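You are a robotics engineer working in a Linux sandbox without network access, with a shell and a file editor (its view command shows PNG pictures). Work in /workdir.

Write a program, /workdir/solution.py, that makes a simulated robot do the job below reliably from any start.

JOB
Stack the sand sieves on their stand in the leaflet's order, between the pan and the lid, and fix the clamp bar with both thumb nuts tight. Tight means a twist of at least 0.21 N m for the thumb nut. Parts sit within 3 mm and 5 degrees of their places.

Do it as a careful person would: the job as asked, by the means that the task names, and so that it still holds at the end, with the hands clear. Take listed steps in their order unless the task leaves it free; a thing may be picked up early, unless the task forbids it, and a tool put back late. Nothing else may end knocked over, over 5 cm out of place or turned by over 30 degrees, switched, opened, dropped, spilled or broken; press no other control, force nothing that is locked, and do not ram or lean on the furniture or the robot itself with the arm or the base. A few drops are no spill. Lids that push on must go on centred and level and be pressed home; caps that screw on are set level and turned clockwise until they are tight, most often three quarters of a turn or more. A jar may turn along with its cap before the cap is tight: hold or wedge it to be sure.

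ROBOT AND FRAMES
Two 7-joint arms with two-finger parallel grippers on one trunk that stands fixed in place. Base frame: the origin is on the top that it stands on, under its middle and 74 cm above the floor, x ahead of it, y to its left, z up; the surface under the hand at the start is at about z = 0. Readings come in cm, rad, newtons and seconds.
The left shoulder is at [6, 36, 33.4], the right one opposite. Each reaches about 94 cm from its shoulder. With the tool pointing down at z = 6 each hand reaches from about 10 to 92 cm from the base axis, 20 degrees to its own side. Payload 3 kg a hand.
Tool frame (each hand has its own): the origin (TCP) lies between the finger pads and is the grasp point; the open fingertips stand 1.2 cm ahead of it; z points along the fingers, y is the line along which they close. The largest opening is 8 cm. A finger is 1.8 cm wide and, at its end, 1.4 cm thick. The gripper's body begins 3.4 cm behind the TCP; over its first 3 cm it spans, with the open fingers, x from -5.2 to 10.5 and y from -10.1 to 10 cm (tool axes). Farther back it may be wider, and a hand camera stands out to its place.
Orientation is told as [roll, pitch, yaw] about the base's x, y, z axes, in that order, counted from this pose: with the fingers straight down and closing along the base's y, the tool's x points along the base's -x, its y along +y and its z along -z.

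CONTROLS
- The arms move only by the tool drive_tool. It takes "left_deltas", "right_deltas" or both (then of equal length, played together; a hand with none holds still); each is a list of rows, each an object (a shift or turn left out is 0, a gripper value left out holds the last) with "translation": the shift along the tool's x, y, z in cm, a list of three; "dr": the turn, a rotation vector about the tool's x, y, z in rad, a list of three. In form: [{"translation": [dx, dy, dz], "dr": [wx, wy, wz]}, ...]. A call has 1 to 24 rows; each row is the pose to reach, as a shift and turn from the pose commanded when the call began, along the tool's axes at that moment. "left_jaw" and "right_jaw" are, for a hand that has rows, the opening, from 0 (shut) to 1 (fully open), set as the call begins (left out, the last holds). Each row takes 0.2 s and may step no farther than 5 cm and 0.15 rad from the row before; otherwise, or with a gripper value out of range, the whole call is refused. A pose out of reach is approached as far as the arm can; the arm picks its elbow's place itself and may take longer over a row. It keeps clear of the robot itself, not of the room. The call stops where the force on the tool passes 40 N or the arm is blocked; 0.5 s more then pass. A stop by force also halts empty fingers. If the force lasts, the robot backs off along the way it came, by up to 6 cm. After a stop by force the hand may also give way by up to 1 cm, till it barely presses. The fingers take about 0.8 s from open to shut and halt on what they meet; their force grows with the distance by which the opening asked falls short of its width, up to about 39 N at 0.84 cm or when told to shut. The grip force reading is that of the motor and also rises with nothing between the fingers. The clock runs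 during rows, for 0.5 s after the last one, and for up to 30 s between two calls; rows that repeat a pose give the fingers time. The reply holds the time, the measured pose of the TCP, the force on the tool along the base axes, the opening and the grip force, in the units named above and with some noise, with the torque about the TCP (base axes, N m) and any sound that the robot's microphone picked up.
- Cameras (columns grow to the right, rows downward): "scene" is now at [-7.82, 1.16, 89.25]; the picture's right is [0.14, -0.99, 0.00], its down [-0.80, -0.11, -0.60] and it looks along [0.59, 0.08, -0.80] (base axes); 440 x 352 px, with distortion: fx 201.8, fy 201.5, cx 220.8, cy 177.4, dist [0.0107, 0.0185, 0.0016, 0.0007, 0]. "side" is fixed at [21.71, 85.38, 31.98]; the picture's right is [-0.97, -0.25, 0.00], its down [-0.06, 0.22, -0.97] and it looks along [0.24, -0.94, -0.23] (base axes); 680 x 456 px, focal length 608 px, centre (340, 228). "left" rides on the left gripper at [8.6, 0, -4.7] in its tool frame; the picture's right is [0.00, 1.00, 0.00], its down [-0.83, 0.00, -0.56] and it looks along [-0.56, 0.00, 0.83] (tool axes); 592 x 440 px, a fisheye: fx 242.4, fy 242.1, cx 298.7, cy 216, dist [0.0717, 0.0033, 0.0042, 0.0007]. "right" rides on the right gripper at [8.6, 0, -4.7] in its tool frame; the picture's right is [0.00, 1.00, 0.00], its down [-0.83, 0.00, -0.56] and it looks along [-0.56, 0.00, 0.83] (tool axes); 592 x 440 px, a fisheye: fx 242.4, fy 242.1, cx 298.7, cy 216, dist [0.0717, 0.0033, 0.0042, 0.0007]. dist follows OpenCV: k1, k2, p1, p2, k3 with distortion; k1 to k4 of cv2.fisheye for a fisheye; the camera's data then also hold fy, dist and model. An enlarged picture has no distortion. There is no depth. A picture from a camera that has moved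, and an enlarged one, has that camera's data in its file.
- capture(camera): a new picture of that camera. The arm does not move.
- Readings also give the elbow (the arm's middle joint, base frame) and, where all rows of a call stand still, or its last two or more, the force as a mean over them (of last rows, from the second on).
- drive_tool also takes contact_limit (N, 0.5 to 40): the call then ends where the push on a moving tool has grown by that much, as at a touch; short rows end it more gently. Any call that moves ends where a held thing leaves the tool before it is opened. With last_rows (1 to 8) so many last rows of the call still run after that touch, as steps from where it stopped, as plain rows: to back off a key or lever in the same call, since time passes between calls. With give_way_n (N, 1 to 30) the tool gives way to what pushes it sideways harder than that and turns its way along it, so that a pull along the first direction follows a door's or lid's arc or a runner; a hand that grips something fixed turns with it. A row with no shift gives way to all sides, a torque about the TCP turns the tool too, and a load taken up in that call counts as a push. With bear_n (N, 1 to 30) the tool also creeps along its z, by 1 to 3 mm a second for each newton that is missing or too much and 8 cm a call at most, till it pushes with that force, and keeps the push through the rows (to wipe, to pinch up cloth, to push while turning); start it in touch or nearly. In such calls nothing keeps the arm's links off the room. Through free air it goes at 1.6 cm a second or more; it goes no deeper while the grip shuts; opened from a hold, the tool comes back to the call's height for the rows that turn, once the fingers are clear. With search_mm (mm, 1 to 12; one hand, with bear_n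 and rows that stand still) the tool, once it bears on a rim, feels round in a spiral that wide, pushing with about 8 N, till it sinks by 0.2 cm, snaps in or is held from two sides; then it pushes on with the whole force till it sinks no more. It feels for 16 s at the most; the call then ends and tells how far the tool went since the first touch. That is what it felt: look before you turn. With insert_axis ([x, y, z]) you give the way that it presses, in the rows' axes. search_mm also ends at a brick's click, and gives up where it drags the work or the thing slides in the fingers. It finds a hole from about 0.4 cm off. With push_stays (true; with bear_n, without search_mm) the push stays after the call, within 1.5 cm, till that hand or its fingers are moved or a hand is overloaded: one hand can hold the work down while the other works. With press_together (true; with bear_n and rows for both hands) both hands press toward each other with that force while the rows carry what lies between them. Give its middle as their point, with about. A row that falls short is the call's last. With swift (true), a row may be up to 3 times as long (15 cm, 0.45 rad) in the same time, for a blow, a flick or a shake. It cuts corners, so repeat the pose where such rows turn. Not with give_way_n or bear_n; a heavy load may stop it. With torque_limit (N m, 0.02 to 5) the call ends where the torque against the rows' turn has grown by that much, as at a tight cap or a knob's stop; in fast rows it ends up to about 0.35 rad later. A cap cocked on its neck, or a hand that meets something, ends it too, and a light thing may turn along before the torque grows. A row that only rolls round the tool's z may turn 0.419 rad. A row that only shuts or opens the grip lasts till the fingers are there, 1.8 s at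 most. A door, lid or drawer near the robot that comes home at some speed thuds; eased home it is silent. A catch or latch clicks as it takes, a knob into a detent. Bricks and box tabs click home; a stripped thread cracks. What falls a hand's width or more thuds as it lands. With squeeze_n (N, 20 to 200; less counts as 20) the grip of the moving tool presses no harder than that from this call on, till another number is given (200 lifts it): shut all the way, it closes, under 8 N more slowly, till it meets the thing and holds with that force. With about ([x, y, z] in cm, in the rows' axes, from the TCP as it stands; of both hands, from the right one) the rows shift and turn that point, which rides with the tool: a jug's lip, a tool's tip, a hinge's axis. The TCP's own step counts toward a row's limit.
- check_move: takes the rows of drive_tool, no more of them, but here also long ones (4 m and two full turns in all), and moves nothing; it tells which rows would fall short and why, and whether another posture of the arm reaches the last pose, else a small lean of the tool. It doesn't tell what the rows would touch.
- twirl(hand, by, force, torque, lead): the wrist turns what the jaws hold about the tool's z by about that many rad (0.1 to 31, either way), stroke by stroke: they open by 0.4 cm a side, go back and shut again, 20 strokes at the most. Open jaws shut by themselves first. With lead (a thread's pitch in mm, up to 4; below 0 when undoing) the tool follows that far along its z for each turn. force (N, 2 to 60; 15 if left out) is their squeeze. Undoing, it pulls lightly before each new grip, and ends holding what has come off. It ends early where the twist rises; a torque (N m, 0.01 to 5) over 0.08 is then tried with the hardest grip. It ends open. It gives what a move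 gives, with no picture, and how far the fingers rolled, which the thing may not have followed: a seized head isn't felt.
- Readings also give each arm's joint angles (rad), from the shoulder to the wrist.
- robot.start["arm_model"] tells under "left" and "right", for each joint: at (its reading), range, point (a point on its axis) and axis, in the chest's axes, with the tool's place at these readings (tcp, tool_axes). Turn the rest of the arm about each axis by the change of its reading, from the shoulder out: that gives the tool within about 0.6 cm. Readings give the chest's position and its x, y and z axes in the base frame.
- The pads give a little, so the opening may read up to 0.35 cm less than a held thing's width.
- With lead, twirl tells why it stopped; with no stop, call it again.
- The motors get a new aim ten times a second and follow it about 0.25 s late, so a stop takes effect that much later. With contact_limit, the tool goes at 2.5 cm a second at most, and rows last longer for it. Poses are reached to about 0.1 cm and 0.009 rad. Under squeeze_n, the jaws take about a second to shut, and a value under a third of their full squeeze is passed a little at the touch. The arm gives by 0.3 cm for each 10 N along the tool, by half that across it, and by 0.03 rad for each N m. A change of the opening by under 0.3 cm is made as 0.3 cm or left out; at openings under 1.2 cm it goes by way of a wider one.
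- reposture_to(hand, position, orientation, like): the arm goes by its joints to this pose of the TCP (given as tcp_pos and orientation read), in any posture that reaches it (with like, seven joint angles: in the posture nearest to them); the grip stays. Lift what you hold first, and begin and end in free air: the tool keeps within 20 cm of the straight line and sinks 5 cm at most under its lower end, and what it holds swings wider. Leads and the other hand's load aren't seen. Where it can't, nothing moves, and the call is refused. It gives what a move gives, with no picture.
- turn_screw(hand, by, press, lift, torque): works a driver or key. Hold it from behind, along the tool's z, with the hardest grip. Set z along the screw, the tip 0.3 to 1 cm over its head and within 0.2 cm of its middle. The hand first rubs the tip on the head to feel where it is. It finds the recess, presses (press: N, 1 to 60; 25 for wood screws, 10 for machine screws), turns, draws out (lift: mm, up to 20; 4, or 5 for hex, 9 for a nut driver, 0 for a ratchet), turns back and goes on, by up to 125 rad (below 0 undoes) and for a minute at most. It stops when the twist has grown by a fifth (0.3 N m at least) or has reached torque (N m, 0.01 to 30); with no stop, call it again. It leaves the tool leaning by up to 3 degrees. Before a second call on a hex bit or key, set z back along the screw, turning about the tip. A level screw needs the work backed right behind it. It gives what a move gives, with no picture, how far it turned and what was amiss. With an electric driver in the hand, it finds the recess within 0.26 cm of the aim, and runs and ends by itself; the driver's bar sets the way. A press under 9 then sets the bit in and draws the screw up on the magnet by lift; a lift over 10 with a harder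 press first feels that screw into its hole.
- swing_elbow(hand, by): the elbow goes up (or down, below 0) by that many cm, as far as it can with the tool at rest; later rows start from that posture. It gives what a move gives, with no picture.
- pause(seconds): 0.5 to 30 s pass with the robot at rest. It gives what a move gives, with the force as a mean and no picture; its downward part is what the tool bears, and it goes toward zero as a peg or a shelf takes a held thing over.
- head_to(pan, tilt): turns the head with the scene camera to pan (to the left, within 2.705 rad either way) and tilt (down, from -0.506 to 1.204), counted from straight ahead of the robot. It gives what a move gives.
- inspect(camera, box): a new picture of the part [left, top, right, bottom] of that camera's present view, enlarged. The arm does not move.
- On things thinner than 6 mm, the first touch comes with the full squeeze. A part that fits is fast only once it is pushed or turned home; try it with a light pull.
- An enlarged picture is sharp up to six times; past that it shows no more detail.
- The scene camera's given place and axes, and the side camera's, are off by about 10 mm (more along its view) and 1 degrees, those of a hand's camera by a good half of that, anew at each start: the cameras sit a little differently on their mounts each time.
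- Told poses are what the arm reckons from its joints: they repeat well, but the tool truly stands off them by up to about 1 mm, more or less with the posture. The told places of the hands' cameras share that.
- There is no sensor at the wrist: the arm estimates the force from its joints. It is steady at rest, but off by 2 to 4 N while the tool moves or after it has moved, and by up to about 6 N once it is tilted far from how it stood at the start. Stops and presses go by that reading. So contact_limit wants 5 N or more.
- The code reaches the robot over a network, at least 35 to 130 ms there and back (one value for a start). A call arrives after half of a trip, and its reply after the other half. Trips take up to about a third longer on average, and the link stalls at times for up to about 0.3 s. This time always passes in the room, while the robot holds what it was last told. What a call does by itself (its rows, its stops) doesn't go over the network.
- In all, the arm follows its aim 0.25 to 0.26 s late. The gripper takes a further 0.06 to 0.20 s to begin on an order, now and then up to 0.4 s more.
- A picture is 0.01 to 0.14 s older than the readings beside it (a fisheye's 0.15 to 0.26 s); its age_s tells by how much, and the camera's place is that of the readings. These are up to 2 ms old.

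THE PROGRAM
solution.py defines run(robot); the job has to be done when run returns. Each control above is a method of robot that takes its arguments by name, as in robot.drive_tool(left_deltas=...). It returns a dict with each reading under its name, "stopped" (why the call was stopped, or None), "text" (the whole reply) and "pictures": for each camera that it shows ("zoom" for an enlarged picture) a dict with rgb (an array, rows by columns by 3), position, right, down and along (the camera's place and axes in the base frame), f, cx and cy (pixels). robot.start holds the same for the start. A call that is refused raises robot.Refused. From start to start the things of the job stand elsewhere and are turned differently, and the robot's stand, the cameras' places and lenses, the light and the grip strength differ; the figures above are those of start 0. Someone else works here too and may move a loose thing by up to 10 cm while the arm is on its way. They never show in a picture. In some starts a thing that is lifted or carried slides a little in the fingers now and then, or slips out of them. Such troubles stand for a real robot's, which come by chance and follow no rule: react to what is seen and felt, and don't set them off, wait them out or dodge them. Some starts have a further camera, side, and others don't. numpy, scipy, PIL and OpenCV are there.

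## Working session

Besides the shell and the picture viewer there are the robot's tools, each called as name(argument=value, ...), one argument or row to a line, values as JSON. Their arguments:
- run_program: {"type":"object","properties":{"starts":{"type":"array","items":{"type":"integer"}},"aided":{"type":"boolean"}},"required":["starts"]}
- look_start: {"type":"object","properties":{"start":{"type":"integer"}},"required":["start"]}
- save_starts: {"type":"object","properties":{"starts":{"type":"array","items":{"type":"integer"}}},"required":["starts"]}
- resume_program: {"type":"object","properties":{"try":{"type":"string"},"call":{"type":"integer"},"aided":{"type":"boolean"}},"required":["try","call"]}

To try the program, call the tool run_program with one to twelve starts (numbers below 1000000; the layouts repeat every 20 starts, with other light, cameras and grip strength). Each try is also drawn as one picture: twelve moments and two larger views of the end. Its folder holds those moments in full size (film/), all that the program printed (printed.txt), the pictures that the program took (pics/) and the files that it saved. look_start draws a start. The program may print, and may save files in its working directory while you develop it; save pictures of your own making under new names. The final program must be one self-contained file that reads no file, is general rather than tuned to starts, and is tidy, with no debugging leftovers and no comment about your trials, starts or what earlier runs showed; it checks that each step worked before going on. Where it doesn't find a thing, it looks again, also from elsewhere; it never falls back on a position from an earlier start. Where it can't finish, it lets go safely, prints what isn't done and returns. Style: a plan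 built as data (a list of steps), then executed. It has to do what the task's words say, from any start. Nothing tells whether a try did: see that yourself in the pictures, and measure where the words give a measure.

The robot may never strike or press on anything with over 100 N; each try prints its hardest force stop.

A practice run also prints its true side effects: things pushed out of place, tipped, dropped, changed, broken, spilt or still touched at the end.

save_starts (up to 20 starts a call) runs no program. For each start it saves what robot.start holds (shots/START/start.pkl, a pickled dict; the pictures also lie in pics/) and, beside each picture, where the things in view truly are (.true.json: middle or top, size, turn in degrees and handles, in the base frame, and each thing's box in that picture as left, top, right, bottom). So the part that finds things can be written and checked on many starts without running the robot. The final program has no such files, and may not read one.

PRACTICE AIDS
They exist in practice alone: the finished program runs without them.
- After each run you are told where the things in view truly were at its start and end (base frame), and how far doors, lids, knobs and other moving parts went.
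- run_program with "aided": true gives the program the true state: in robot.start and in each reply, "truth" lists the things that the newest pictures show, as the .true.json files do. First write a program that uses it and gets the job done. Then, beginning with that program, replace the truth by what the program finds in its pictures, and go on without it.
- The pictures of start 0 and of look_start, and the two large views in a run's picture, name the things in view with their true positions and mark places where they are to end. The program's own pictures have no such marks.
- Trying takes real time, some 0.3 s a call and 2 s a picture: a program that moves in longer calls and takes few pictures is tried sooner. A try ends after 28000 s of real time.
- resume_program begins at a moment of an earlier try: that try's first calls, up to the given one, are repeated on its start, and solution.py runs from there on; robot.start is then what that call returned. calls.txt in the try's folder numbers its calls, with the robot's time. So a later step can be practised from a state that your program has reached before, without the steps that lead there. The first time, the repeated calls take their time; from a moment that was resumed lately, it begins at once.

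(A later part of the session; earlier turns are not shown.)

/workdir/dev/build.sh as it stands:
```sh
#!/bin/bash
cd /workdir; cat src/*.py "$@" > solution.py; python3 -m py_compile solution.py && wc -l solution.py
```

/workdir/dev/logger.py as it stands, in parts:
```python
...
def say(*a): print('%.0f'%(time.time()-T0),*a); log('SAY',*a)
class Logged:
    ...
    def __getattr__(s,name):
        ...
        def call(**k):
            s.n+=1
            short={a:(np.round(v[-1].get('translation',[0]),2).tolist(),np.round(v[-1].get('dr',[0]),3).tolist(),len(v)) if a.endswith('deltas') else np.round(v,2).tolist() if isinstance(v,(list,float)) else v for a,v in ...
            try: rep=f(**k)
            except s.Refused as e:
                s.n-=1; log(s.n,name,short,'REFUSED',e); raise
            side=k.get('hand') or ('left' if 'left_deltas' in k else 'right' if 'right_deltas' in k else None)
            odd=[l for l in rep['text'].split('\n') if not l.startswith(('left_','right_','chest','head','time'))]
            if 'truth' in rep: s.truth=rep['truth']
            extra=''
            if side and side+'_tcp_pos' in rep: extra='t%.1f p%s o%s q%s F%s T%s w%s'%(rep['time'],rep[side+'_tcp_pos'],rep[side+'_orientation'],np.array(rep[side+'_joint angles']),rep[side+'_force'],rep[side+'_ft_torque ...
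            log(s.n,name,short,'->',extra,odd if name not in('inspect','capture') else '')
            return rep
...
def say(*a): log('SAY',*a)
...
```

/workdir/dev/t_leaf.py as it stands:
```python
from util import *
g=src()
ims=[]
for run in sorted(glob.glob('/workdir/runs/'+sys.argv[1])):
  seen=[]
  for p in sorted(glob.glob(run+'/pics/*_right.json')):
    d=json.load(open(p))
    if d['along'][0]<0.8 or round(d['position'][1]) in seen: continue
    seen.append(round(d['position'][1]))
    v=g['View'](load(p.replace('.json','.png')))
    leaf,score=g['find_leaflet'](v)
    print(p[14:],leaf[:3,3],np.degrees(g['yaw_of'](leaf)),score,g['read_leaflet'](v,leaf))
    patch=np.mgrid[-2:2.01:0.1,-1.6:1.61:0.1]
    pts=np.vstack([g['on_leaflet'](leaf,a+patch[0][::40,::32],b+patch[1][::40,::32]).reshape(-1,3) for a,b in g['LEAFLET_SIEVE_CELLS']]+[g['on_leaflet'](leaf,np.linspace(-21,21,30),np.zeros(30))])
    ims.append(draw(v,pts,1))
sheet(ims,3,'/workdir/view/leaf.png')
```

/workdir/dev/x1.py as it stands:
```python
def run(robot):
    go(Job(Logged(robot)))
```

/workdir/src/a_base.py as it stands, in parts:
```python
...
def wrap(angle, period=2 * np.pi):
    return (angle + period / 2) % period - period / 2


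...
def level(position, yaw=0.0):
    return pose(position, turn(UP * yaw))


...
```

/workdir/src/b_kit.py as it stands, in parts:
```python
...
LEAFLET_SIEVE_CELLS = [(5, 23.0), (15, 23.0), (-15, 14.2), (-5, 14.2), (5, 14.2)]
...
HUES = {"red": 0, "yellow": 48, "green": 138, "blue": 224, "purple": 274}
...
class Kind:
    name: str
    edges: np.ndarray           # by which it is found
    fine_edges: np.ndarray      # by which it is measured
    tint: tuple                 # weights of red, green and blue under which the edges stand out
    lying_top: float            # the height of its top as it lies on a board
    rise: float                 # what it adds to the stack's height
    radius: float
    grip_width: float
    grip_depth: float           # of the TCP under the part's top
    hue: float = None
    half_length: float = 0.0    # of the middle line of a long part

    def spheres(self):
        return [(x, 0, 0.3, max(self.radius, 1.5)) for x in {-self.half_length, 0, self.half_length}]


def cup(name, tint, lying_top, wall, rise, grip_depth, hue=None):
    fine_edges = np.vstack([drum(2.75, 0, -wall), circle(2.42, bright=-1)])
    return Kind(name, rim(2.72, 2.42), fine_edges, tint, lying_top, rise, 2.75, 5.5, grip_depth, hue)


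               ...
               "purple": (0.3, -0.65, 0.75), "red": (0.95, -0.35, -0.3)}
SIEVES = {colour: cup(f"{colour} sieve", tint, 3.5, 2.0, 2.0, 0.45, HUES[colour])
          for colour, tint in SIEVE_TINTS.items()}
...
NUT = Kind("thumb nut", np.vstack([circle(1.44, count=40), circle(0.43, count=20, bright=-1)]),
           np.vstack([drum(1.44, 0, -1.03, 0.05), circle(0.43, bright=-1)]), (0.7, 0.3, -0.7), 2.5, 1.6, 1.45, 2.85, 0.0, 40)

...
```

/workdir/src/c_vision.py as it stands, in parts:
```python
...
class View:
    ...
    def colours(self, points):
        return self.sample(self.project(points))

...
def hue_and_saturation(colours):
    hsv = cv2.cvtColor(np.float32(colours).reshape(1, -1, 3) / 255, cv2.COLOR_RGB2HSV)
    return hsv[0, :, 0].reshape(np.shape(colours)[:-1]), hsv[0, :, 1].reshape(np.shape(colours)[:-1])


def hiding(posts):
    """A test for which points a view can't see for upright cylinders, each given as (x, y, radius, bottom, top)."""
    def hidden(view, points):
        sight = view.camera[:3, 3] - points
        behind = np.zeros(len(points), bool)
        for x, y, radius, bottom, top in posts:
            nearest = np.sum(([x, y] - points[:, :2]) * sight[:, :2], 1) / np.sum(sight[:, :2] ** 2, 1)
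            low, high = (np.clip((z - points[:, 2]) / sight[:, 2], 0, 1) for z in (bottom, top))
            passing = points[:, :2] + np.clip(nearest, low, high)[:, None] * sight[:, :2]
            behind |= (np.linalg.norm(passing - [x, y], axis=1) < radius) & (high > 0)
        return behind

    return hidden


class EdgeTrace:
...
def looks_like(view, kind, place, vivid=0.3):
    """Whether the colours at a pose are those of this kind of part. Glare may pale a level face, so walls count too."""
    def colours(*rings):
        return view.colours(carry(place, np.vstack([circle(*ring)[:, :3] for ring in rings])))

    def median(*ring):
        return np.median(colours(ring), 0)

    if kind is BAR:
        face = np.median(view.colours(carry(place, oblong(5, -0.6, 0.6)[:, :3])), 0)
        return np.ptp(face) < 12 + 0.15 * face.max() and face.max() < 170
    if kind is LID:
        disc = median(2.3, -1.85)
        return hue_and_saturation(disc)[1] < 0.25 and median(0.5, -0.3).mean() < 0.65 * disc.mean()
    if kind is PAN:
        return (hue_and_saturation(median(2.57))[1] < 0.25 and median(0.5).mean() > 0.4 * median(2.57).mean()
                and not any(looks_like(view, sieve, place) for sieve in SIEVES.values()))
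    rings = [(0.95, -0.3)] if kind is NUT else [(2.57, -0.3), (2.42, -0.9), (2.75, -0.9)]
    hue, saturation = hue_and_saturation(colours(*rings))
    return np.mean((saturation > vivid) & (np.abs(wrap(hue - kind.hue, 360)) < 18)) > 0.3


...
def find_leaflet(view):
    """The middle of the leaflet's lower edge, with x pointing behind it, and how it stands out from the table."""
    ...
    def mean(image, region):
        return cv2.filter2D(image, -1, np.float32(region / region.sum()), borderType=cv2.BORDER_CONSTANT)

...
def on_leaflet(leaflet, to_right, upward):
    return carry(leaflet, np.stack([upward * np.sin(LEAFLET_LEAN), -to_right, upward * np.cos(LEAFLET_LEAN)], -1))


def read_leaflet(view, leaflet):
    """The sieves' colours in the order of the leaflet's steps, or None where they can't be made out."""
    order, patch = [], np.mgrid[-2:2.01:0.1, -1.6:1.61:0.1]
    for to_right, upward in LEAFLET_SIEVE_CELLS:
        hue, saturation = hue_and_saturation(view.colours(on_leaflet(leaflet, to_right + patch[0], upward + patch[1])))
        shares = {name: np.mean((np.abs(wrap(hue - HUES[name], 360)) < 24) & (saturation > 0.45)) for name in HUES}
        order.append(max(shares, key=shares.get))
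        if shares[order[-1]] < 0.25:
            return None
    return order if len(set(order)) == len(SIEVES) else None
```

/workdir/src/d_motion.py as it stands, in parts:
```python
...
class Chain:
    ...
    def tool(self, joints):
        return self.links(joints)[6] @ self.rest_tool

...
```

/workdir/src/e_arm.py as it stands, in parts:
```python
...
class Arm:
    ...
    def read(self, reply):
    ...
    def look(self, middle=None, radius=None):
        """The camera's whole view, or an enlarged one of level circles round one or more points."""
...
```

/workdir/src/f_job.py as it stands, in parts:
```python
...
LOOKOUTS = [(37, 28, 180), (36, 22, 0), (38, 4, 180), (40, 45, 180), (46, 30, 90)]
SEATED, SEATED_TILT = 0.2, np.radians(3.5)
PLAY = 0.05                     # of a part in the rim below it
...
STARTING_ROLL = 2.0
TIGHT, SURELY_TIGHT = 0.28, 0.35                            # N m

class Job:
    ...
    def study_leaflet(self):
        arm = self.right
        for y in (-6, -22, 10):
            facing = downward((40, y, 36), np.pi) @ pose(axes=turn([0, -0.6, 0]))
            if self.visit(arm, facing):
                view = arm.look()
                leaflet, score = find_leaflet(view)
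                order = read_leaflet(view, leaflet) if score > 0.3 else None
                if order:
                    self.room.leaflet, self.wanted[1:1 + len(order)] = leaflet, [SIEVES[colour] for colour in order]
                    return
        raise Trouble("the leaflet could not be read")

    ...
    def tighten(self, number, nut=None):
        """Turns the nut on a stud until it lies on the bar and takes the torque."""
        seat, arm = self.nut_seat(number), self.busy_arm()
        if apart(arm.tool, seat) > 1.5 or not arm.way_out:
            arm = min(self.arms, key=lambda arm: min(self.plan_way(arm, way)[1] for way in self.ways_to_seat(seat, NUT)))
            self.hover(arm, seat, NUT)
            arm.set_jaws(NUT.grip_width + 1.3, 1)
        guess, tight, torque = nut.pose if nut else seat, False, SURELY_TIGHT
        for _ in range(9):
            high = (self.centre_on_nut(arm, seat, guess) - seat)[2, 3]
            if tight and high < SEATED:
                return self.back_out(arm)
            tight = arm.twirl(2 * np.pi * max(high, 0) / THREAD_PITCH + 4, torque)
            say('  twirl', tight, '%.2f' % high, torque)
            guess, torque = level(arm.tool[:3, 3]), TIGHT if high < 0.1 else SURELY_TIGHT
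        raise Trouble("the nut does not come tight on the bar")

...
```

```bash
cd /workdir && python3 - <<'EOF'
p='src/c_vision.py'; s=open(p).read()
s=s.replace('''def hiding(posts):''','''def hue_shares(colours, vivid):
    """For each of the named hues, the share of the colours that are vivid and nearest to it."""
    hue, saturation = hue_and_saturation(colours)
    nearest = np.argmin([np.abs(wrap(hue - named, 360)) for named in HUES.values()], 0)
    return {name: np.mean((nearest == number) & (saturation > vivid)) for number, name in enumerate(HUES)}


def hiding(posts):''',1)
s=s.replace('''    hue, saturation = hue_and_saturation(colours(*rings))
    return np.mean((saturation > vivid) & (np.abs(wrap(hue - kind.hue, 360)) < 18)) > 0.3
''','''    return hue_shares(colours(*rings), vivid)[kind.colour] > 0.3
''')
old=s[s.index('def read_leaflet'):]
new='''def read_leaflet(view, leaflet):
    """The sieves' colours in the order of the leaflet's steps, or None where they can't be made out."""
    page = view.colours(on_leaflet(leaflet, *np.mgrid[-17:17:0.5, 12:25:0.5])).reshape(-1, 3)
    paper = np.median(page[page.sum(1) > np.median(page.sum(1))], 0)
    order, patch = [], np.mgrid[-2:2.01:0.1, -1.6:1.61:0.1]
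    for to_right, upward in LEAFLET_SIEVE_CELLS:
        drawing = view.colours(on_leaflet(leaflet, to_right + patch[0], upward + patch[1]))
        shares = hue_shares(drawing * paper.mean() / paper, 0.3)
        order.append(max(shares, key=shares.get))
        if shares[order[-1]] < max(0.12, 0.6 * sum(shares.values())):
            return None
    return order if len(set(order)) == len(SIEVES) else None

'''
s=s.replace(old,new); open(p,'w').write(s)
p='src/b_kit.py'; s=open(p).read()
s=s.replace("    hue: float = None\n","    colour: str = None\n").replace("grip_depth, hue=None):","grip_depth, colour=None):").replace("5.5, grip_depth, hue)","5.5, grip_depth, colour)")
s=s.replace("0.45, HUES[colour])","0.45, colour)").replace("2.85, 0.0, 40)",'2.85, 0.0, "yellow")')
open(p,'w').write(s)
p='src/f_job.py'; s=open(p).read()
s=s.replace('''                view = arm.look()
                leaflet, score = find_leaflet(view)
                order = read_leaflet(view, leaflet) if score > 0.3 else None
''','''                leaflet, score = find_leaflet(arm.look())
                drawings = on_leaflet(leaflet, *np.transpose(LEAFLET_SIEVE_CELLS))
                order = read_leaflet(arm.look(drawings, 4), leaflet) if score > 0.25 else None
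''')
open(p,'w').write(s)
EOF
cd dev; python3 t_leaf.py '030*'; grep -E 'SAY|PRINT|STEP' ../runs/030_start3/log.txt | cut -c1-250
```

```text
030_start13/pics/008_right.json [47.  -8.5  0. ] -1.0 0.674751 ['blue', 'green', 'yellow', 'purple', 'red']
030_start13/pics/012_right.json [47.   -8.25  0.  ] -1.0 0.5969918 ['blue', 'green', 'yellow', 'purple', 'red']
030_start13/pics/016_right.json [47.25 -8.75  0.  ] 0.0 0.5235049 ['blue', 'green', 'yellow', 'purple', 'red']
030_start3/pics/011_right.json [53.25  1.75  0.  ] 2.0 0.6271881 ['blue', 'green', 'yellow', 'purple', 'red']
030_start7/pics/008_right.json [53.5   9.75  0.  ] 0.0 0.5256994 ['blue', 'green', 'yellow', 'purple', 'red']
030_start7/pics/012_right.json [53.75 10.    0.  ] 0.0 0.37774602 ['blue', 'green', 'yellow', 'purple', 'red']
030_start7/pics/016_right.json [53.75  9.    0.  ] 0.0 0.52324736 ['blue', 'green', 'yellow', 'purple', 'red']
030_start9/pics/011_right.json [ 53.5 -17.5   0. ] -1.0 0.45925817 ['blue', 'green', 'yellow', 'purple', 'red']
030_start9/pics/015_right.json [ 53.5  -16.75   0.  ] -1.0 0.42013457 ['blue', 'green', 'yellow', 'purple', 'red']
030_start9/pics/019_right.json [ 53.5 -18.    0. ] -1.0 0.4566401 ['blue', 'green', 'yellow', 'purple', 'red']
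0 STEP 0 get the hands out of the way
9 STEP 1 read the leaflet
15 STEP 2 find the stand
22 STEP 3 calibrate the left hand's camera
71 SAY   cal [ 0.02 -0.38 -0.65] [-0.06 -0.02 -0.24] [34.1   2.18 -0.  ] [ 0.    0.01  0.06  0.02 -0.02 -0.08  0.01  0.01  0.04 -0.04  0.    0.02  0.    0.01 -0.02 -0.   -0.   -0.03] (0, 0, 1, 1, 1, 2, 2, 3, 3, 3, 4, 4, 4, 5, 5, 5) [0.02 0.01 0.02 0.
71 STEP 4 calibrate the right hand's camera
120 SAY   cal [-0.55 -0.12 -0.48] [-0.04 -0.2  -0.05] [34.04  2.2  -0.  ] [ 0.02 -0.02 -0.01  0.04  0.04 -0.06 -0.03  0.01 -0.05 -0.01 -0.03  0.01 -0.01 -0.01  0.   -0.01 -0.    0.1 ] (0, 0, 0, 1, 1, 1, 2, 2, 2, 3, 3, 3, 4, 4, 4, 5, 5, 5) [0.02 0.01 
120 STEP 5 set the pan on the stand
203 SAY   sight [-0.05  0.01 -0.18] 0.1 [-0.02  0.01] 0.75
208 SAY   homed [ 0.06 -0.03  0.85]
211 SAY   touch [-0.01 -0.03  0.63] [-1.2  0.3 -0.9]
226 SAY   search [ 0.07  0.05 -0.02] [-0.9  1.4  0.3]
231 SAY   after pan [ 0.01 -0.12  0.15] 1.0
231 STEP 6 stack the leaflet's sieve no. 1
303 SAY   sight [-0.05 -0.03 -0.47] 0.3 [0.01 0.1 ] 0.53
310 SAY   homed [-0.06 -0.03  0.82]
313 SAY   touch [-0.06 -0.05  0.05] [-1.   1.3  1.5]
320 SAY   after blue sieve [-0.04  0.03  0.05] 0.1
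320 STEP 7 stack the leaflet's sieve no. 2
375 SAY   sight [-0.05 -0.02 -0.43] 0.4 [-0.03  0.03] 0.92
381 SAY   homed [0.01 0.01 0.8 ]
384 SAY   touch [ 0.03 -0.    0.06] [-0.1 -0.3  0.8]
389 SAY   after green sieve [0.02 0.04 0.1 ] 0.2
389 STEP 8 stack the leaflet's sieve no. 3
429 SAY   sight [ 0.06 -0.01 -0.46] 0.1 [0.02 0.05] 0.85
434 SAY   homed [0.02 0.   0.82]
437 SAY   touch [ 0.03 -0.01  0.01] [0.3 0.3 0.9]
443 SAY   after yellow sieve [ 0.04 -0.    0.08] 0.2
443 STEP 9 stack the leaflet's sieve no. 4
502 SAY   sight [ 0.03 -0.05 -0.48] 0.3 [ 0.03 -0.08] 0.91
508 SAY   homed [-0.04 -0.02  0.86]
512 SAY   touch [-0.04 -0.05  0.04] [-0.1  0.6 -0.4]
519 SAY   after purple sieve [-0.   -0.02  0.07] 0.2
519 STEP 10 stack the leaflet's sieve no. 5
572 SAY   sight [-0.06 -0.01 -0.49] 0.4 [-0.01  0.06] 0.86
579 SAY   homed [0.06 0.   0.8 ]
582 SAY   touch [0.08 0.   0.05] [0.7 0.3 1.4]
588 SAY   after red sieve [0.06 0.02 0.08] 0.3
588 STEP 11 put on the lid
639 SAY   sight [-0.07 -0.01 -0.01] 0.6 [ 0.05 -0.02] 0.79
642 SAY   homed [0.03 0.01 0.83]
646 SAY   touch [ 0.07  0.06 -0.09] [ 0.   0.6 -1.5]
652 SAY   after lid [-0.02 -0.18 -0.05] 2.5
652 STEP 12 lay the clamp bar over the studs
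710 SAY   homed [ 0.03 -0.01  2.67]
717 SAY   touch [-0.   -0.02  0.02] [ 1.2  1.9 -1.8]
723 SAY   after clamp bar [-0.02 -0.09  0.08] 2.6
723 STEP 13 screw on the first thumb nut
782 SAY   homed [0.02 0.07 0.78]
787 SAY   touch [ 0.02 -0.   -0.04] [-0.1 -0.4 -0.9]
800 SAY   nut [-0.08 -0.02  0.8 ] [ 0.04  0.   -0.02] 0.0
893 SAY   twirl False 0.80 0.35
896 SAY   nut [-0.13 -0.02  0.47] [ 0.08 -0.01 -0.03] 0.1
1012 SAY   twirl False 0.47 0.35
1015 SAY   nut [-0.12 -0.05  0.15] [ 0.03  0.01 -0.16] 0.1
1129 SAY   twirl False 0.15 0.35
1131 SAY   nut [-0.28 -0.13  0.06] [ 0.06 -0.09  0.04] 0.1
1197 SAY   twirl False 0.06 0.35
1200 SAY   nut [-0.34 -0.14  0.08] [ 0.2  -0.03  0.  ] 0.1
1302 SAY   twirl True 0.08 0.28
1305 SAY   nut [-0.33 -0.2   0.04] [ 0.03 -0.02 -0.02] 0.0
1306 STEP 14 see where the stand is now
1311 STEP 15 screw on the second thumb nut
1382 SAY   homed [ 0.05 -0.01  0.7 ]
1386 SAY   touch [-0.02  0.01 -0.05] [2.  1.1 0.1]
1400 SAY   nut [-0.04  0.01  0.79] [-0.04  0.   -0.03] 0.1
1491 SAY   twirl False 0.79 0.35
1493 SAY   nut [-0.05  0.03  0.47] [ 0.02 -0.01 -0.08] 0.1
1593 SAY   twirl False 0.47 0.35
1595 SAY   nut [-0.07  0.02  0.13] [ 0.01 -0.01 -0.02] 0.1
1704 SAY   twirl True 0.13 0.35
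1707 SAY   nut [-0.08  0.05  0.05] [ 0.03 -0.02 -0.  ] 0.2
1707 STEP 16 make sure that the first thumb nut is still tight
1717 SAY   nut [-0.07  0.08  0.1 ] [ 0.08 -0.02  4.29] 0.2
1721 SAY   nut [-0.04 -0.    0.02] [-0.08  0.01  0.12] 0.2
1794 SAY   twirl True 0.02 0.35
1797 SAY   nut [-0.16  0.03  0.02] [-0.07 -0.06  0.13] 0.3
1799 STEP 17 take the hands clear
1801 PRINT done 555
```

View /workdir/runs/030_start3/film.png

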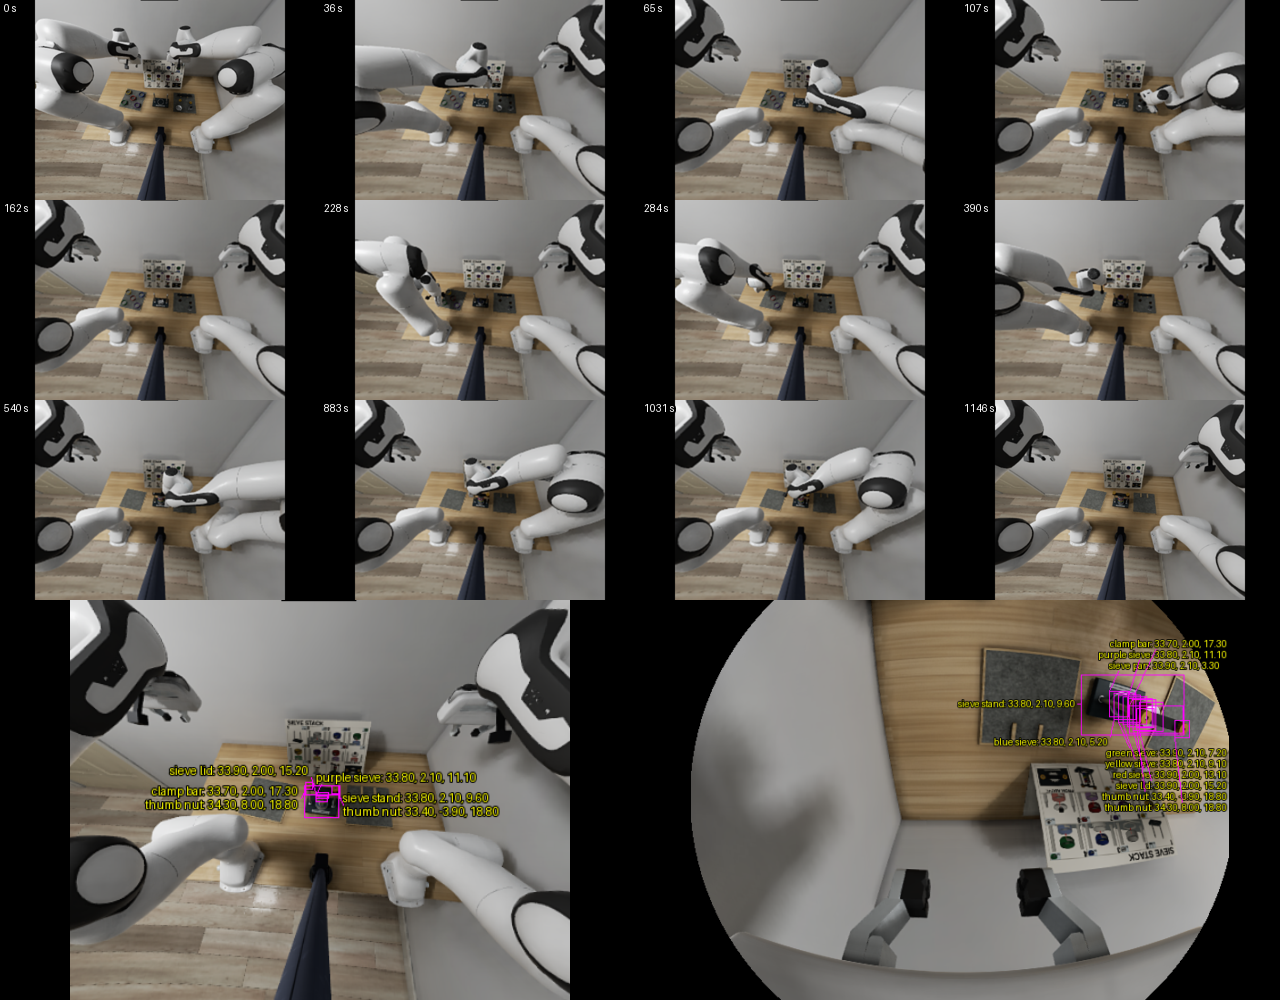

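```bash
cd /workdir; grep -E ' twirl \{' runs/030_start3/log.txt | cut -c1-900; grep -E "sieve no. 1" -B22 runs/030_start3/log.txt | cut -c1-330 | head -30
```

```text
893 444 twirl {'hand': 'right', 'by': 30.0, 'torque': 0.35, 'lead': 1.25} -> t615.6 p[33.77, -3.86, 19.99] o[0.011, 0.006, -0.99] q[ 0.38 -0.17  0.49  2.63  0.13  0.65  1.75] F[0.2, -0.5, -1.9] T[0.2, 0.05, 0.14] w4.16 ['fingers rolled: 16.232', 'strokes: 6']
1012 450 twirl {'hand': 'right', 'by': 27.67, 'torque': 0.35, 'lead': 1.25} -> t680.4 p[33.74, -3.86, 19.54] o[-0.005, 0.014, -1.002] q[ 0.33 -0.16  0.54  2.62  0.15  0.66  1.74] F[0.0, 0.2, -1.3] T[0.19, -0.05, 0.09] w4.16 ['fingers rolled: 15.708', 'strokes: 6']
1129 456 twirl {'hand': 'right', 'by': 11.6, 'torque': 0.35, 'lead': 1.25} -> t745.9 p[33.64, -3.84, 19.65] o[-0.003, 0.0, -0.038] q[ 0.4  -0.15  0.47  2.63  0.11  0.66  0.82] F[0.6, 0.4, -0.9] T[-0.04, 0.03, -0.03] w4.15 ['fingers rolled: 11.589', 'strokes: 7']
1197 460 twirl {'hand': 'right', 'by': 7.07, 'torque': 0.35, 'lead': 1.25} -> t781.3 p[33.66, -4.05, 19.62] o[-0.002, -0.003, -0.822] q[ 0.32 -0.17  0.56  2.63  0.14  0.66  1.58] F[1.4, 0.5, -1.0] T[0.06, 0.03, 0.06] w4.45 ['fingers rolled: 7.069', 'strokes: 3']
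1302 466 twirl {'hand': 'right', 'by': 7.98, 'torque': 0.28, 'lead': 1.25} -> t837.4 p[33.52, -3.95, 19.57] o[0.0, 0.004, 1.1] q[ 0.51 -0.15  0.36  2.63  0.09  0.66 -0.3 ] F[1.0, 1.7, -0.4] T[-0.07, 0.02, -0.02] w4.44 ['fingers rolled: 4.032', 'strokes: 6', 'stopped: the twist at the wrist rose to the torque asked for']
1491 525 twirl {'hand': 'right', 'by': 30.0, 'torque': 0.35, 'lead': 1.25} -> t967.0 p[34.34, 8.02, 19.94] o[0.005, 0.0, -0.689] q[ 0.59  0.12  0.41  2.3  -0.08  0.72  1.74] F[-1.1, 1.5, -0.5] T[-0.05, -0.11, 0.02] w4.44 ['fingers rolled: 15.882', 'strokes: 6']
1593 529 twirl {'hand': 'right', 'by': 27.59, 'torque': 0.35, 'lead': 1.25} -> t1030.5 p[34.32, 8.02, 19.66] o[-0.002, 0.0, -0.696] q[ 0.63  0.13  0.37  2.3  -0.07  0.72  1.75] F[0.1, 0.0, -0.3] T[0.08, -0.04, -0.02] w4.4 ['fingers rolled: 15.708', 'strokes: 6']
1704 532 twirl {'hand': 'right', 'by': 10.77, 'torque': 0.35, 'lead': 1.25} -> t1087.3 p[34.26, 8.05, 19.6] o[0.0, -0.012, 2.367] q[ 0.39  0.15  0.61  2.3  -0.11  0.72 -1.29] F[0.5, 1.1, -1.7] T[-0.05, 0.11, 0.02] w4.34 ['fingers rolled: 7.365', 'strokes: 6', 'stopped: the twist at the wrist rose to the torque asked for']
1794 548 twirl {'hand': 'left', 'by': 5.11, 'torque': 0.35, 'lead': 1.25} -> t1139.6 p[33.45, -3.91, 19.7] o[0.0, 0.005, -2.058] q[ 0.43  0.02  0.54  2.43 -0.03  0.69 -1.07] F[-0.4, 0.8, -1.0] T[-0.19, -0.14, -0.15] w4.24 ['fingers rolled: 4.067', 'strokes: 5', 'stopped: the twist at the wrist rose to the torque asked for']
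187 108 inspect {'camera': 'right', 'box': [239, 82, 369, 205]} ->  
188 109 inspect {'camera': 'right', 'box': [220, 262, 403, 374]} ->  
189 110 drive_tool {'right_deltas': ([0.02, -0.02, 0.0], [-0.003, -0.005, -0.0], 1)} -> t130.4 p[34.0, 2.16, 23.98] o[0.003, -0.003, 1.049] q[ 0.75 -0.09  0.18  2.44  0.03  0.79 -0.13] F[0.5, 0.1, -1.2] T[0.05, 0.0, -0.03] w5.41 ["right joints allow a turn about the tool's z of: [2.094, -3.491]"]
199 111 drive_tool {'right_deltas': ([0.08, -0.05, 15.74], [0.001, 0.002, -0.0], 6), 'contact_limit': 10} -> t137.3 p[34.03, 2.18, 8.22] o[0.003, -0.003, 1.049] q[ 0.76  0.28  0.16  2.48 -0.11  0.38 -0.04] F[0.4, 1.4, -0.6] T[-0.01, 0.07, 0.09] w5.41 ["right joints allow a turn about the tool's z of: [2.967, -4.363]"]
201 112 pause {'seconds': 0.5} ->  []
203 113 inspect {'camera': 'right', 'box': [213, 171, 409, 375]} ->  
203 SAY   sight [-0.05  0.01 -0.18] 0.1 [-0.02  0.01] 0.75
205 114 drive_tool {'right_deltas': ([0.01, -0.01, 2.22], [0.002, 0.001, -0.0], 1), 'contact_limit': 10} -> t139.9 p[34.05, 2.16, 6.04] o[0.003, -0.003, 1.049] q[ 0.77  0.35  0.14  2.47 -0.14  0.33 -0.02] F[0.7, 1.3, -0.5] T[-0.05, -0.09, 0.02] w5.41 ["right joints allow a turn about the tool's z of: [2.967, -4.363]"]
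206 115 drive_tool {'right_deltas': ([0.0, 0.01, 0.42], [0.002, 0.001, -0.0], 1), 'contact_limit': 10} -> t140.7 p[34.04, 2.16, 5.69] o[-0.001, 0.004, 1.049] q[ 0.78  0.36  0.13  2.46 -0.15  0.33 -0.  ] F[0.7, 1.0, -0.3] T[-0.02, -0.11, 0.07] w5.41 ["right joints allow a turn about the tool's z of: [2.967, -4.363]"]
207 116 drive_tool {'right_deltas': ([-0.0, 0.0, 0.37], [-0.002, -0.006, 0.0], 1), 'contact_limit': 10} -> t141.4 p[34.01, 2.17, 5.26] o[-0.003, -0.009, 1.049] q[ 0.79  0.37  0.12  2.47 -0.16  0.3   0.01] F[0.5, 0.6, 0.2] T[-0.04, -0.03, 0.05] w5.41 ["right joints allow a turn about the tool's z of: [2.967, -4.363]"]
208 117 drive_tool {'right_deltas': ([-0.01, -0.03, 0.14], [-0.004, 0.007, 0.0], 1), 'contact_limit': 10} -> t142.2 p[34.1, 2.13, 5.12] o[0.004, -0.004, 1.049] q[ 0.78  0.37  0.13  2.47 -0.15  0.31 -0.01] F[0.8, 1.1, -0.9] T[-0.02, 0.01, 0.0] w5.41 ["right joints allow a turn about the tool's z of: [2.967, -4.363]"]
208 SAY   homed [ 0.06 -0.03  0.85]
211 118 drive_tool {'right_deltas': ([-0.0, -0.0, 1.25], [0.0, 0.0, 0.0], 7), 'contact_limit': 7} -> t143.7 p[34.03, 2.13, 4.9] o[0.004, -0.004, 1.049] q[ 0.78  0.38  0.13  2.46 -0.15  0.3  -0.  ] F[-1.2, 0.3, -0.9] T[0.07, -0.09, -0.02] w5.39 ["right joints allow a turn about the tool's z of: [2.967, -4.363]", "stopped in row 5
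211 SAY   touch [-0.01 -0.03  0.63] [-1.2  0.3 -0.9]
226 119 drive_tool {'right_deltas': ([0], [0.0, 0.0, 0.0], 3), 'bear_n': 9, 'search_mm': 4} -> t153.0 p[34.11, 2.21, 4.25] o[0.005, 0.014, 1.1] q[ 0.77  0.4   0.14  2.44 -0.17  0.32 -0.04] F[-0.9, 1.4, 0.3] T[-0.07, -0.02, -0.02] w5.33 ["right joints allow a turn about the tool's z of: [2.967, -4.189]", 'the right tool went sinc
226 SAY   search [ 0.07  0.05 -0.02] [-0.9  1.4  0.3]
228 120 drive_tool {'right_deltas': ([0, 0, 0], [0], 4), 'right_jaw': 0.84} -> t154.5 p[34.11, 2.21, 4.24] o[0.005, 0.014, 1.1] q[ 0.77  0.4   0.14  2.44 -0.17  0.32 -0.04] F[0.1, 1.6, -0.2] T[-0.11, -0.05, -0.03] w6.72 ["right joints allow a turn about the tool's z of: [2.967, -4.189]"]
230 121 drive_tool {'right_deltas': ([0.07, 0.02, -5.0], [0.0, 0.0, 0.0], 2), 'contact_limit': 10} -> t157.1 p[34.08, 2.22, 9.23] o[0.005, 0.014, 1.098] q[ 0.73  0.26  0.19  2.47 -0.11  0.43 -0.08] F[1.3, -0.1, -0.1] T[0.11, 0.11, 0.05] w6.72 ["right joints allow a turn about the tool's z of: [2.967, -4.189]"]
230 122 pause {'seconds': 0.5} ->  []
231 123 inspect {'camera': 'right', 'box': [239, 185, 377, 299]} ->  
231 SAY   after pan [ 0.01 -0.12  0.15] 1.0
231 SNAP 6 call 123
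231 STEP 6 stack the leaflet's sieve no. 1
```

```bash
cd /workdir && python3 - <<'EOF'
p='src/f_job.py'; s=open(p).read()
s=s.replace("SEATED, SEATED_TILT = 0.2, np.radians(3.5)","SEATED, SEATED_TILT = 0.2, np.radians(4.5)")
s=s.replace("TIGHT, SURELY_TIGHT = 0.28, 0.35                            # N m","TORQUES = (0.35, 0.28, 0.24)    # N m; the next one is asked for where the pads slip on a seated nut")
s=s.replace("guess, tight, torque = nut.pose if nut else seat, False, SURELY_TIGHT","guess, tight, torques = nut.pose if nut else seat, False, list(TORQUES)")
s=s.replace("""+ 4, torque)
            say('  twirl', tight, '%.2f' % high, torque)
            guess, torque = level(arm.tool[:3, 3]), TIGHT if high < 0.1 else SURELY_TIGHT
""","""+ 4, torques[0])
            say('  twirl', tight, '%.2f' % high, torques[0])
            guess = level(arm.tool[:3, 3])
            if high < SEATED and len(torques) > 1:
                torques.pop(0)
""")
open(p,'w').write(s)
p='dev/logger.py'; s=open(p).read()
s=s.replace("w%s'%(","w%s g%s'%(").replace("rep[side+'_opening'])","rep[side+'_opening'],rep[side+'_grip_force'])")
s=s.replace("if not l.startswith(('left_','right_','chest','head','time'))]","if not l.startswith(('left_','right_','chest','head','time','left joints','right joints'))]")
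open(p,'w').write(s)
EOF
dev/build.sh dev/logger.py dev/x1.py
```

```text
1562 solution.py
```

run_program(
  starts=[7,9,13,1,4,5],
)

```text
start 7: the program ran to its end; ended at 1007 s after 558 calls; force stops 0; side effects: none; picture: runs/031_start7/film.png
truly, at the start (base frame, cm): sieve stand middle [27.0, 10.2, 9.6], turned -76.0 degrees; sieve pan middle [31.4, -12.0, 2.1], turned -97.0 degrees; blue sieve middle [38.4, 29.9, 2.2], turned -99.0 degrees; green sieve middle [27.8, 46.2, 2.2], turned -99.0 degrees; yellow sieve middle [40.7, 44.7, 2.2], turned -99.0 degrees; purple sieve middle [25.7, 32.3, 2.2], turned -99.0 degrees; red sieve middle [33.6, 38.2, 2.2], turned -99.0 degrees; sieve lid middle [30.0, -23.9, 2.3], turned -97.0 degrees; clamp bar middle [42.6, -20.5, 2.3], turned -103.0 degrees; thumb nut middle [38.5, -14.3, 1.7], turned -97.0 degrees; thumb nut middle [37.4, -23.3, 1.7], turned -97.0 degrees; sieve leaflet middle [63.0, 9.5, 13.3], turned -90.0 degrees; sieve board middle [33.6, 38.2, 0.5], turned -99.0 degrees; clamp board middle [36.7, -18.7, 1.0], turned -97.0 degrees
truly, at the end (base frame, cm): sieve stand middle [26.9, 10.2, 9.6], turned -76.0 degrees; sieve pan middle [27.0, 10.2, 3.3], turned -41.0 degrees; blue sieve middle [27.0, 10.2, 5.2], turned -76.0 degrees; green sieve middle [27.0, 10.3, 7.2], turned -77.0 degrees; yellow sieve middle [27.0, 10.3, 9.1], turned -76.0 degrees; purple sieve middle [27.0, 10.2, 11.1], turned 104.0 degrees; red sieve middle [27.0, 10.2, 13.1], turned 104.0 degrees; sieve lid middle [27.0, 10.2, 15.2], turned 98.0 degrees; clamp bar middle [27.0, 10.1, 17.3], turned -76.0 degrees; thumb nut middle [28.4, 4.3, 18.8], turned -96.0 degrees; thumb nut middle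 [25.5, 16.0, 18.8], turned 77.0 degrees
196 Trouble in 'set the pan on the stand': the pan is not seen where it was set down
579 Trouble in 'lay the clamp bar over the studs': no hand can take the clamp bar from where it lies to its place
606 Trouble in 'lay the clamp bar over the studs': no hand can take the clamp bar from where it lies to its place
1452 done 555

start 9: the program ran to its end; ended at 925 s after 510 calls; force stops 0; side effects: none; picture: runs/031_start9/film.png
truly, at the start (base frame, cm): sieve stand middle [37.8, -9.7, 9.6], turned -87.0 degrees; sieve pan middle [26.5, -35.7, 2.1], turned -64.0 degrees; blue sieve middle [41.6, 11.1, 2.2], turned -91.0 degrees; green sieve middle [30.5, 26.7, 2.2], turned 88.0 degrees; yellow sieve middle [42.0, 28.0, 2.2], turned 107.0 degrees; purple sieve middle [28.7, 11.9, 2.2], turned -91.0 degrees; red sieve middle [35.8, 18.7, 2.2], turned -91.0 degrees; sieve lid middle [31.8, -46.5, 2.3], turned -64.0 degrees; clamp bar middle [43.8, -35.3, 2.1], turned 89.0 degrees; thumb nut middle [33.7, -33.8, 1.7], turned -64.0 degrees; thumb nut middle [36.8, -40.6, 1.7], turned 158.0 degrees; sieve leaflet middle [62.1, -17.2, 13.3], turned -91.0 degrees; clamp board middle [34.5, -38.5, 1.0], turned -64.0 degrees; sieve board middle [35.8, 18.7, 0.5], turned -91.0 degrees
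truly, at the end (base frame, cm): sieve stand middle [37.8, -9.7, 9.6], turned -87.0 degrees; sieve pan middle [37.7, -9.7, 3.3], turned 121.0 degrees; blue sieve middle [37.7, -9.7, 5.2], turned -86.0 degrees; green sieve middle [37.7, -9.7, 7.2], turned -86.0 degrees; yellow sieve middle [37.8, -9.7, 9.1], turned 93.0 degrees; purple sieve middle [37.8, -9.7, 11.1], turned -86.0 degrees; red sieve middle [37.8, -9.7, 13.1], turned -87.0 degrees; sieve lid middle [37.7, -9.7, 15.2], turned -139.0 degrees; clamp bar middle [37.8, -9.8, 17.3], turned 93.0 degrees; thumb nut middle [37.4, -3.7, 18.8], turned -176.0 degrees; thumb nut middle [38.1, -15.7, 18.8], turned -130.0 degrees
1398 done 506

start 13: the program ran to its end; ended at 712 s after 622 calls; force stops 0; side effects: none; picture: runs/031_start13/film.png
truly, at the start (base frame, cm): sieve stand middle [25.0, -7.3, 9.6], turned -91.0 degrees; sieve pan middle [25.0, -23.8, 2.1], turned -6.0 degrees; blue sieve middle [35.7, 15.7, 2.2], turned -99.0 degrees; green sieve middle [25.2, 32.1, 2.2], turned -99.0 degrees; yellow sieve middle [38.1, 30.6, 2.2], turned -99.0 degrees; purple sieve middle [22.9, 18.3, 2.2], turned -99.0 degrees; red sieve middle [31.0, 24.1, 2.2], turned -99.0 degrees; sieve lid middle [22.7, -35.8, 2.3], turned -93.0 degrees; clamp bar middle [38.6, -29.1, 2.3], turned 103.0 degrees; thumb nut middle [31.4, -25.1, 1.7], turned -39.0 degrees; thumb nut middle [30.1, -34.7, 1.7], turned -93.0 degrees; sieve leaflet middle [56.5, -9.6, 13.3], turned -91.0 degrees; clamp board middle [29.0, -30.1, 1.0], turned -93.0 degrees; sieve board middle [31.0, 24.1, 0.5], turned -99.0 degrees
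truly, at the end (base frame, cm): sieve stand middle [25.0, -7.3, 9.6], turned -91.0 degrees; sieve pan middle [25.0, -7.3, 3.3], turned -75.0 degrees; blue sieve middle [25.0, -7.2, 5.2], turned -90.0 degrees; green sieve middle [25.0, -7.2, 7.2], turned 100.0 degrees; yellow sieve middle [25.1, -7.3, 9.2], turned -80.0 degrees; purple sieve middle [25.1, -7.3, 11.2], turned 88.0 degrees; red sieve middle [25.1, -7.3, 13.2], turned 88.0 degrees; sieve lid middle [22.7, -35.8, 2.3], turned -93.0 degrees; clamp bar middle [38.6, -29.1, 2.3], turned 103.0 degrees; thumb nut middle [31.4, -25.1, 1.7], turned -39.0 degrees; thumb nut middle [30.1, -34.7, 1.7], turned -93.0 degrees
392 Trouble in 'stack the leaflet's sieve no. 3': the yellow sieve is not between the fingers
451 Trouble in 'stack the leaflet's sieve no. 3': the yellow sieve is not between the fingers
506 Trouble in 'stack the leaflet's sieve no. 3': the yellow sieve is not between the fingers
562 Trouble in 'stack the leaflet's sieve no. 3': the yellow sieve is not between the fingers
815 Trouble in 'put on the lid': the lid is not between the fingers
852 Trouble in 'put on the lid': the lid is not between the fingers
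895 Trouble in 'put on the lid': the lid is not between the fingers
939 Trouble in 'put on the lid': the lid is not between the fingers
980 Trouble in 'put on the lid': the lid is not between the fingers
988 Not done from 11 put on the lid

start 1: the program ran to its end; ended at 642 s after 499 calls; force stops 0; side effects: none; picture: runs/031_start1/film.png
truly, at the start (base frame, cm): sieve stand middle [24.2, -8.8, 9.6], turned -121.0 degrees; sieve pan middle [25.9, -31.9, 2.1], turned 169.0 degrees; blue sieve middle [35.6, 10.9, 2.2], turned -85.0 degrees; green sieve middle [21.4, 24.2, 2.2], turned -85.0 degrees; yellow sieve middle [34.3, 25.9, 2.2], turned -85.0 degrees; purple sieve middle [22.6, 10.2, 2.2], turned -85.0 degrees; red sieve middle [29.0, 17.9, 2.2], turned -85.0 degrees; sieve lid middle [22.2, -45.2, 2.3], turned 163.0 degrees; clamp bar middle [38.4, -39.6, 2.3], turned -93.0 degrees; thumb nut middle [31.9, -34.8, 1.7], turned -93.0 degrees; thumb nut middle [31.4, -43.8, 1.7], turned -93.0 degrees; sieve leaflet middle [56.3, -10.6, 13.3], turned -93.0 degrees; clamp board middle [30.4, -39.2, 1.0], turned -93.0 degrees
truly, at the end (base frame, cm): sieve stand middle [24.2, -8.8, 9.6], turned -121.0 degrees; sieve pan middle [24.2, -8.8, 3.3], turned -48.0 degrees; blue sieve middle [24.2, -8.8, 5.2], turned -119.0 degrees; green sieve middle [24.2, -8.8, 7.2], turned 60.0 degrees; yellow sieve middle [24.1, -8.8, 9.2], turned 59.0 degrees; purple sieve middle [24.1, -8.8, 11.2], turned -122.0 degrees; red sieve middle [24.2, -8.8, 13.2], turned -124.0 degrees; sieve lid middle [22.2, -45.2, 2.3], turned 163.0 degrees; clamp bar middle [38.4, -39.6, 2.3], turned -93.0 degrees; thumb nut middle [31.9, -34.8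, 1.7], turned -93.0 degrees; thumb nut middle [31.4, -43.8, 1.7], turned -93.0 degrees
232 Trouble in 'set the pan on the stand': the pan is not seen where it was set down
416 Trouble in 'stack the leaflet's sieve no. 3': the yellow sieve is not between the fingers
467 Trouble in 'stack the leaflet's sieve no. 3': the yellow sieve is not between the fingers
714 Trouble in 'put on the lid': the right hand stopped at [ 24.4 -46.5   7.2]: stopped in row 2 (right hand): the arm was blocked (arm near the robot's body); the commanded pose is now the measured one
744 Trouble in 'put on the lid': the right hand stopped at [ 22.2 -45.    6.3]: stopped in row 1 (right hand): the arm was blocked (arm near the robot's body); the commanded pose is now the measured one
772 Trouble in 'put on the lid': the right hand stopped at [ 24.4 -46.4   7.2]: stopped in row 2 (right hand): the arm was blocked (arm near the robot's body); the commanded pose is now the measured one
801 Trouble in 'put on the lid': the right hand stopped at [ 23.9 -46.2   7. ]: stopped in row 2 (right hand): the arm was blocked (arm near the robot's body); the commanded pose is now the measured one
829 Trouble in 'put on the lid': the right hand stopped at [ 23.9 -46.2   7. ]: stopped in row 2 (right hand): the arm was blocked (arm near the robot's body); the commanded pose is now the measured one
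834 Not done from 11 put on the lid

start 4: the program ran to its end; ended at 1017 s after 591 calls; force stops 0; side effects: none; picture: runs/031_start4/film.png
truly, at the start (base frame, cm): sieve stand middle [35.6, -6.8, 9.6], turned -89.0 degrees; sieve pan middle [31.0, -26.7, 2.1], turned 85.0 degrees; blue sieve middle [39.2, 15.5, 2.2], turned 166.0 degrees; green sieve middle [24.8, 27.8, 2.2], turned -78.0 degrees; yellow sieve middle [37.4, 31.0, 2.2], turned -78.0 degrees; purple sieve middle [27.6, 14.1, 2.2], turned -78.0 degrees; red sieve middle [33.1, 22.4, 2.2], turned -78.0 degrees; sieve lid middle [25.5, -39.0, 2.3], turned 115.0 degrees; clamp bar middle [42.4, -38.8, 2.3], turned -115.0 degrees; thumb nut middle [38.2, -31.9, 1.7], turned -115.0 degrees; thumb nut middle [34.4, -40.0, 1.7], turned -115.0 degrees; sieve leaflet middle [62.6, -3.1, 13.3], turned -90.0 degrees; clamp board middle [35.1, -35.4, 1.0], turned -115.0 degrees
truly, at the end (base frame, cm): sieve stand middle [35.6, -6.8, 9.6], turned -90.0 degrees; sieve pan middle [35.5, -6.8, 3.3], turned -12.0 degrees; blue sieve middle [35.6, -6.8, 5.2], turned 90.0 degrees; green sieve middle [35.6, -6.8, 7.2], turned 89.0 degrees; yellow sieve middle [35.6, -6.7, 9.1], turned 90.0 degrees; purple sieve middle [35.6, -6.7, 11.1], turned -90.0 degrees; red sieve middle [35.5, -6.8, 13.1], turned 91.0 degrees; sieve lid middle [35.6, -6.8, 15.2], turned -43.0 degrees; clamp bar middle [35.6, -6.7, 17.3], turned -90.0 degrees; thumb nut middle [35.6, -12.8, 18.8], turned -37.0 degrees; thumb nut middle [35.5, -0.8, 18.8], turned 118.0 degrees
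389 Trouble in 'stack the leaflet's sieve no. 3': the yellow sieve is not between the fingers
1479 done 576

start 5: the program ran to its end; ended at 980 s after 543 calls; force stops 0; side effects: none; picture: runs/031_start5/film.png
truly, at the start (base frame, cm): sieve stand middle [31.1, -5.0, 9.6], turned -78.0 degrees; sieve pan middle [30.5, -29.0, 2.1], turned -85.0 degrees; blue sieve middle [41.2, 14.6, 2.2], turned 45.0 degrees; green sieve middle [27.3, 29.9, 2.2], turned 41.0 degrees; yellow sieve middle [39.9, 33.1, 2.2], turned 19.0 degrees; purple sieve middle [31.8, 14.8, 2.2], turned 13.0 degrees; red sieve middle [35.7, 22.7, 2.2], turned -80.0 degrees; sieve lid middle [30.4, -41.2, 2.3], turned -10.0 degrees; clamp bar middle [44.9, -33.7, 2.3], turned -85.0 degrees; thumb nut middle [37.9, -29.8, 1.7], turned -85.0 degrees; thumb nut middle [39.8, -40.5, 1.7], turned -156.0 degrees; sieve leaflet middle [63.1, -5.0, 13.3], turned -90.0 degrees; sieve board middle [35.7, 22.7, 0.5], turned -80.0 degrees; clamp board middle [37.0, -34.4, 1.0], turned -85.0 degrees
truly, at the end (base frame, cm): sieve stand middle [31.1, -5.1, 9.6], turned -78.0 degrees; sieve pan middle [31.1, -5.0, 3.3], turned 129.0 degrees; blue sieve middle [31.1, -5.0, 5.2], turned -78.0 degrees; green sieve middle [31.1, -5.0, 7.2], turned -77.0 degrees; yellow sieve middle [31.0, -5.0, 9.1], turned -77.0 degrees; purple sieve middle [31.1, -5.1, 11.1], turned -77.0 degrees; red sieve middle [31.1, -5.1, 13.1], turned -86.0 degrees; sieve lid middle [31.1, -5.1, 15.2], turned -77.0 degrees; clamp bar middle [31.2, -5.1, 17.3], turned -78.0 degrees; thumb nut middle [29.8, 0.8, 18.8], turned 8.0 degrees; thumb nut middle [32.4, -10.9, 18.8], turned -107.0 degrees
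1005 Trouble in 'screw on the second thumb nut': the right hand stopped at [ 37.8 -29.8   8.1]: stopped in row 3 (right hand): the held thing left the tool; the commanded pose is now the measured one
1466 done 541
```

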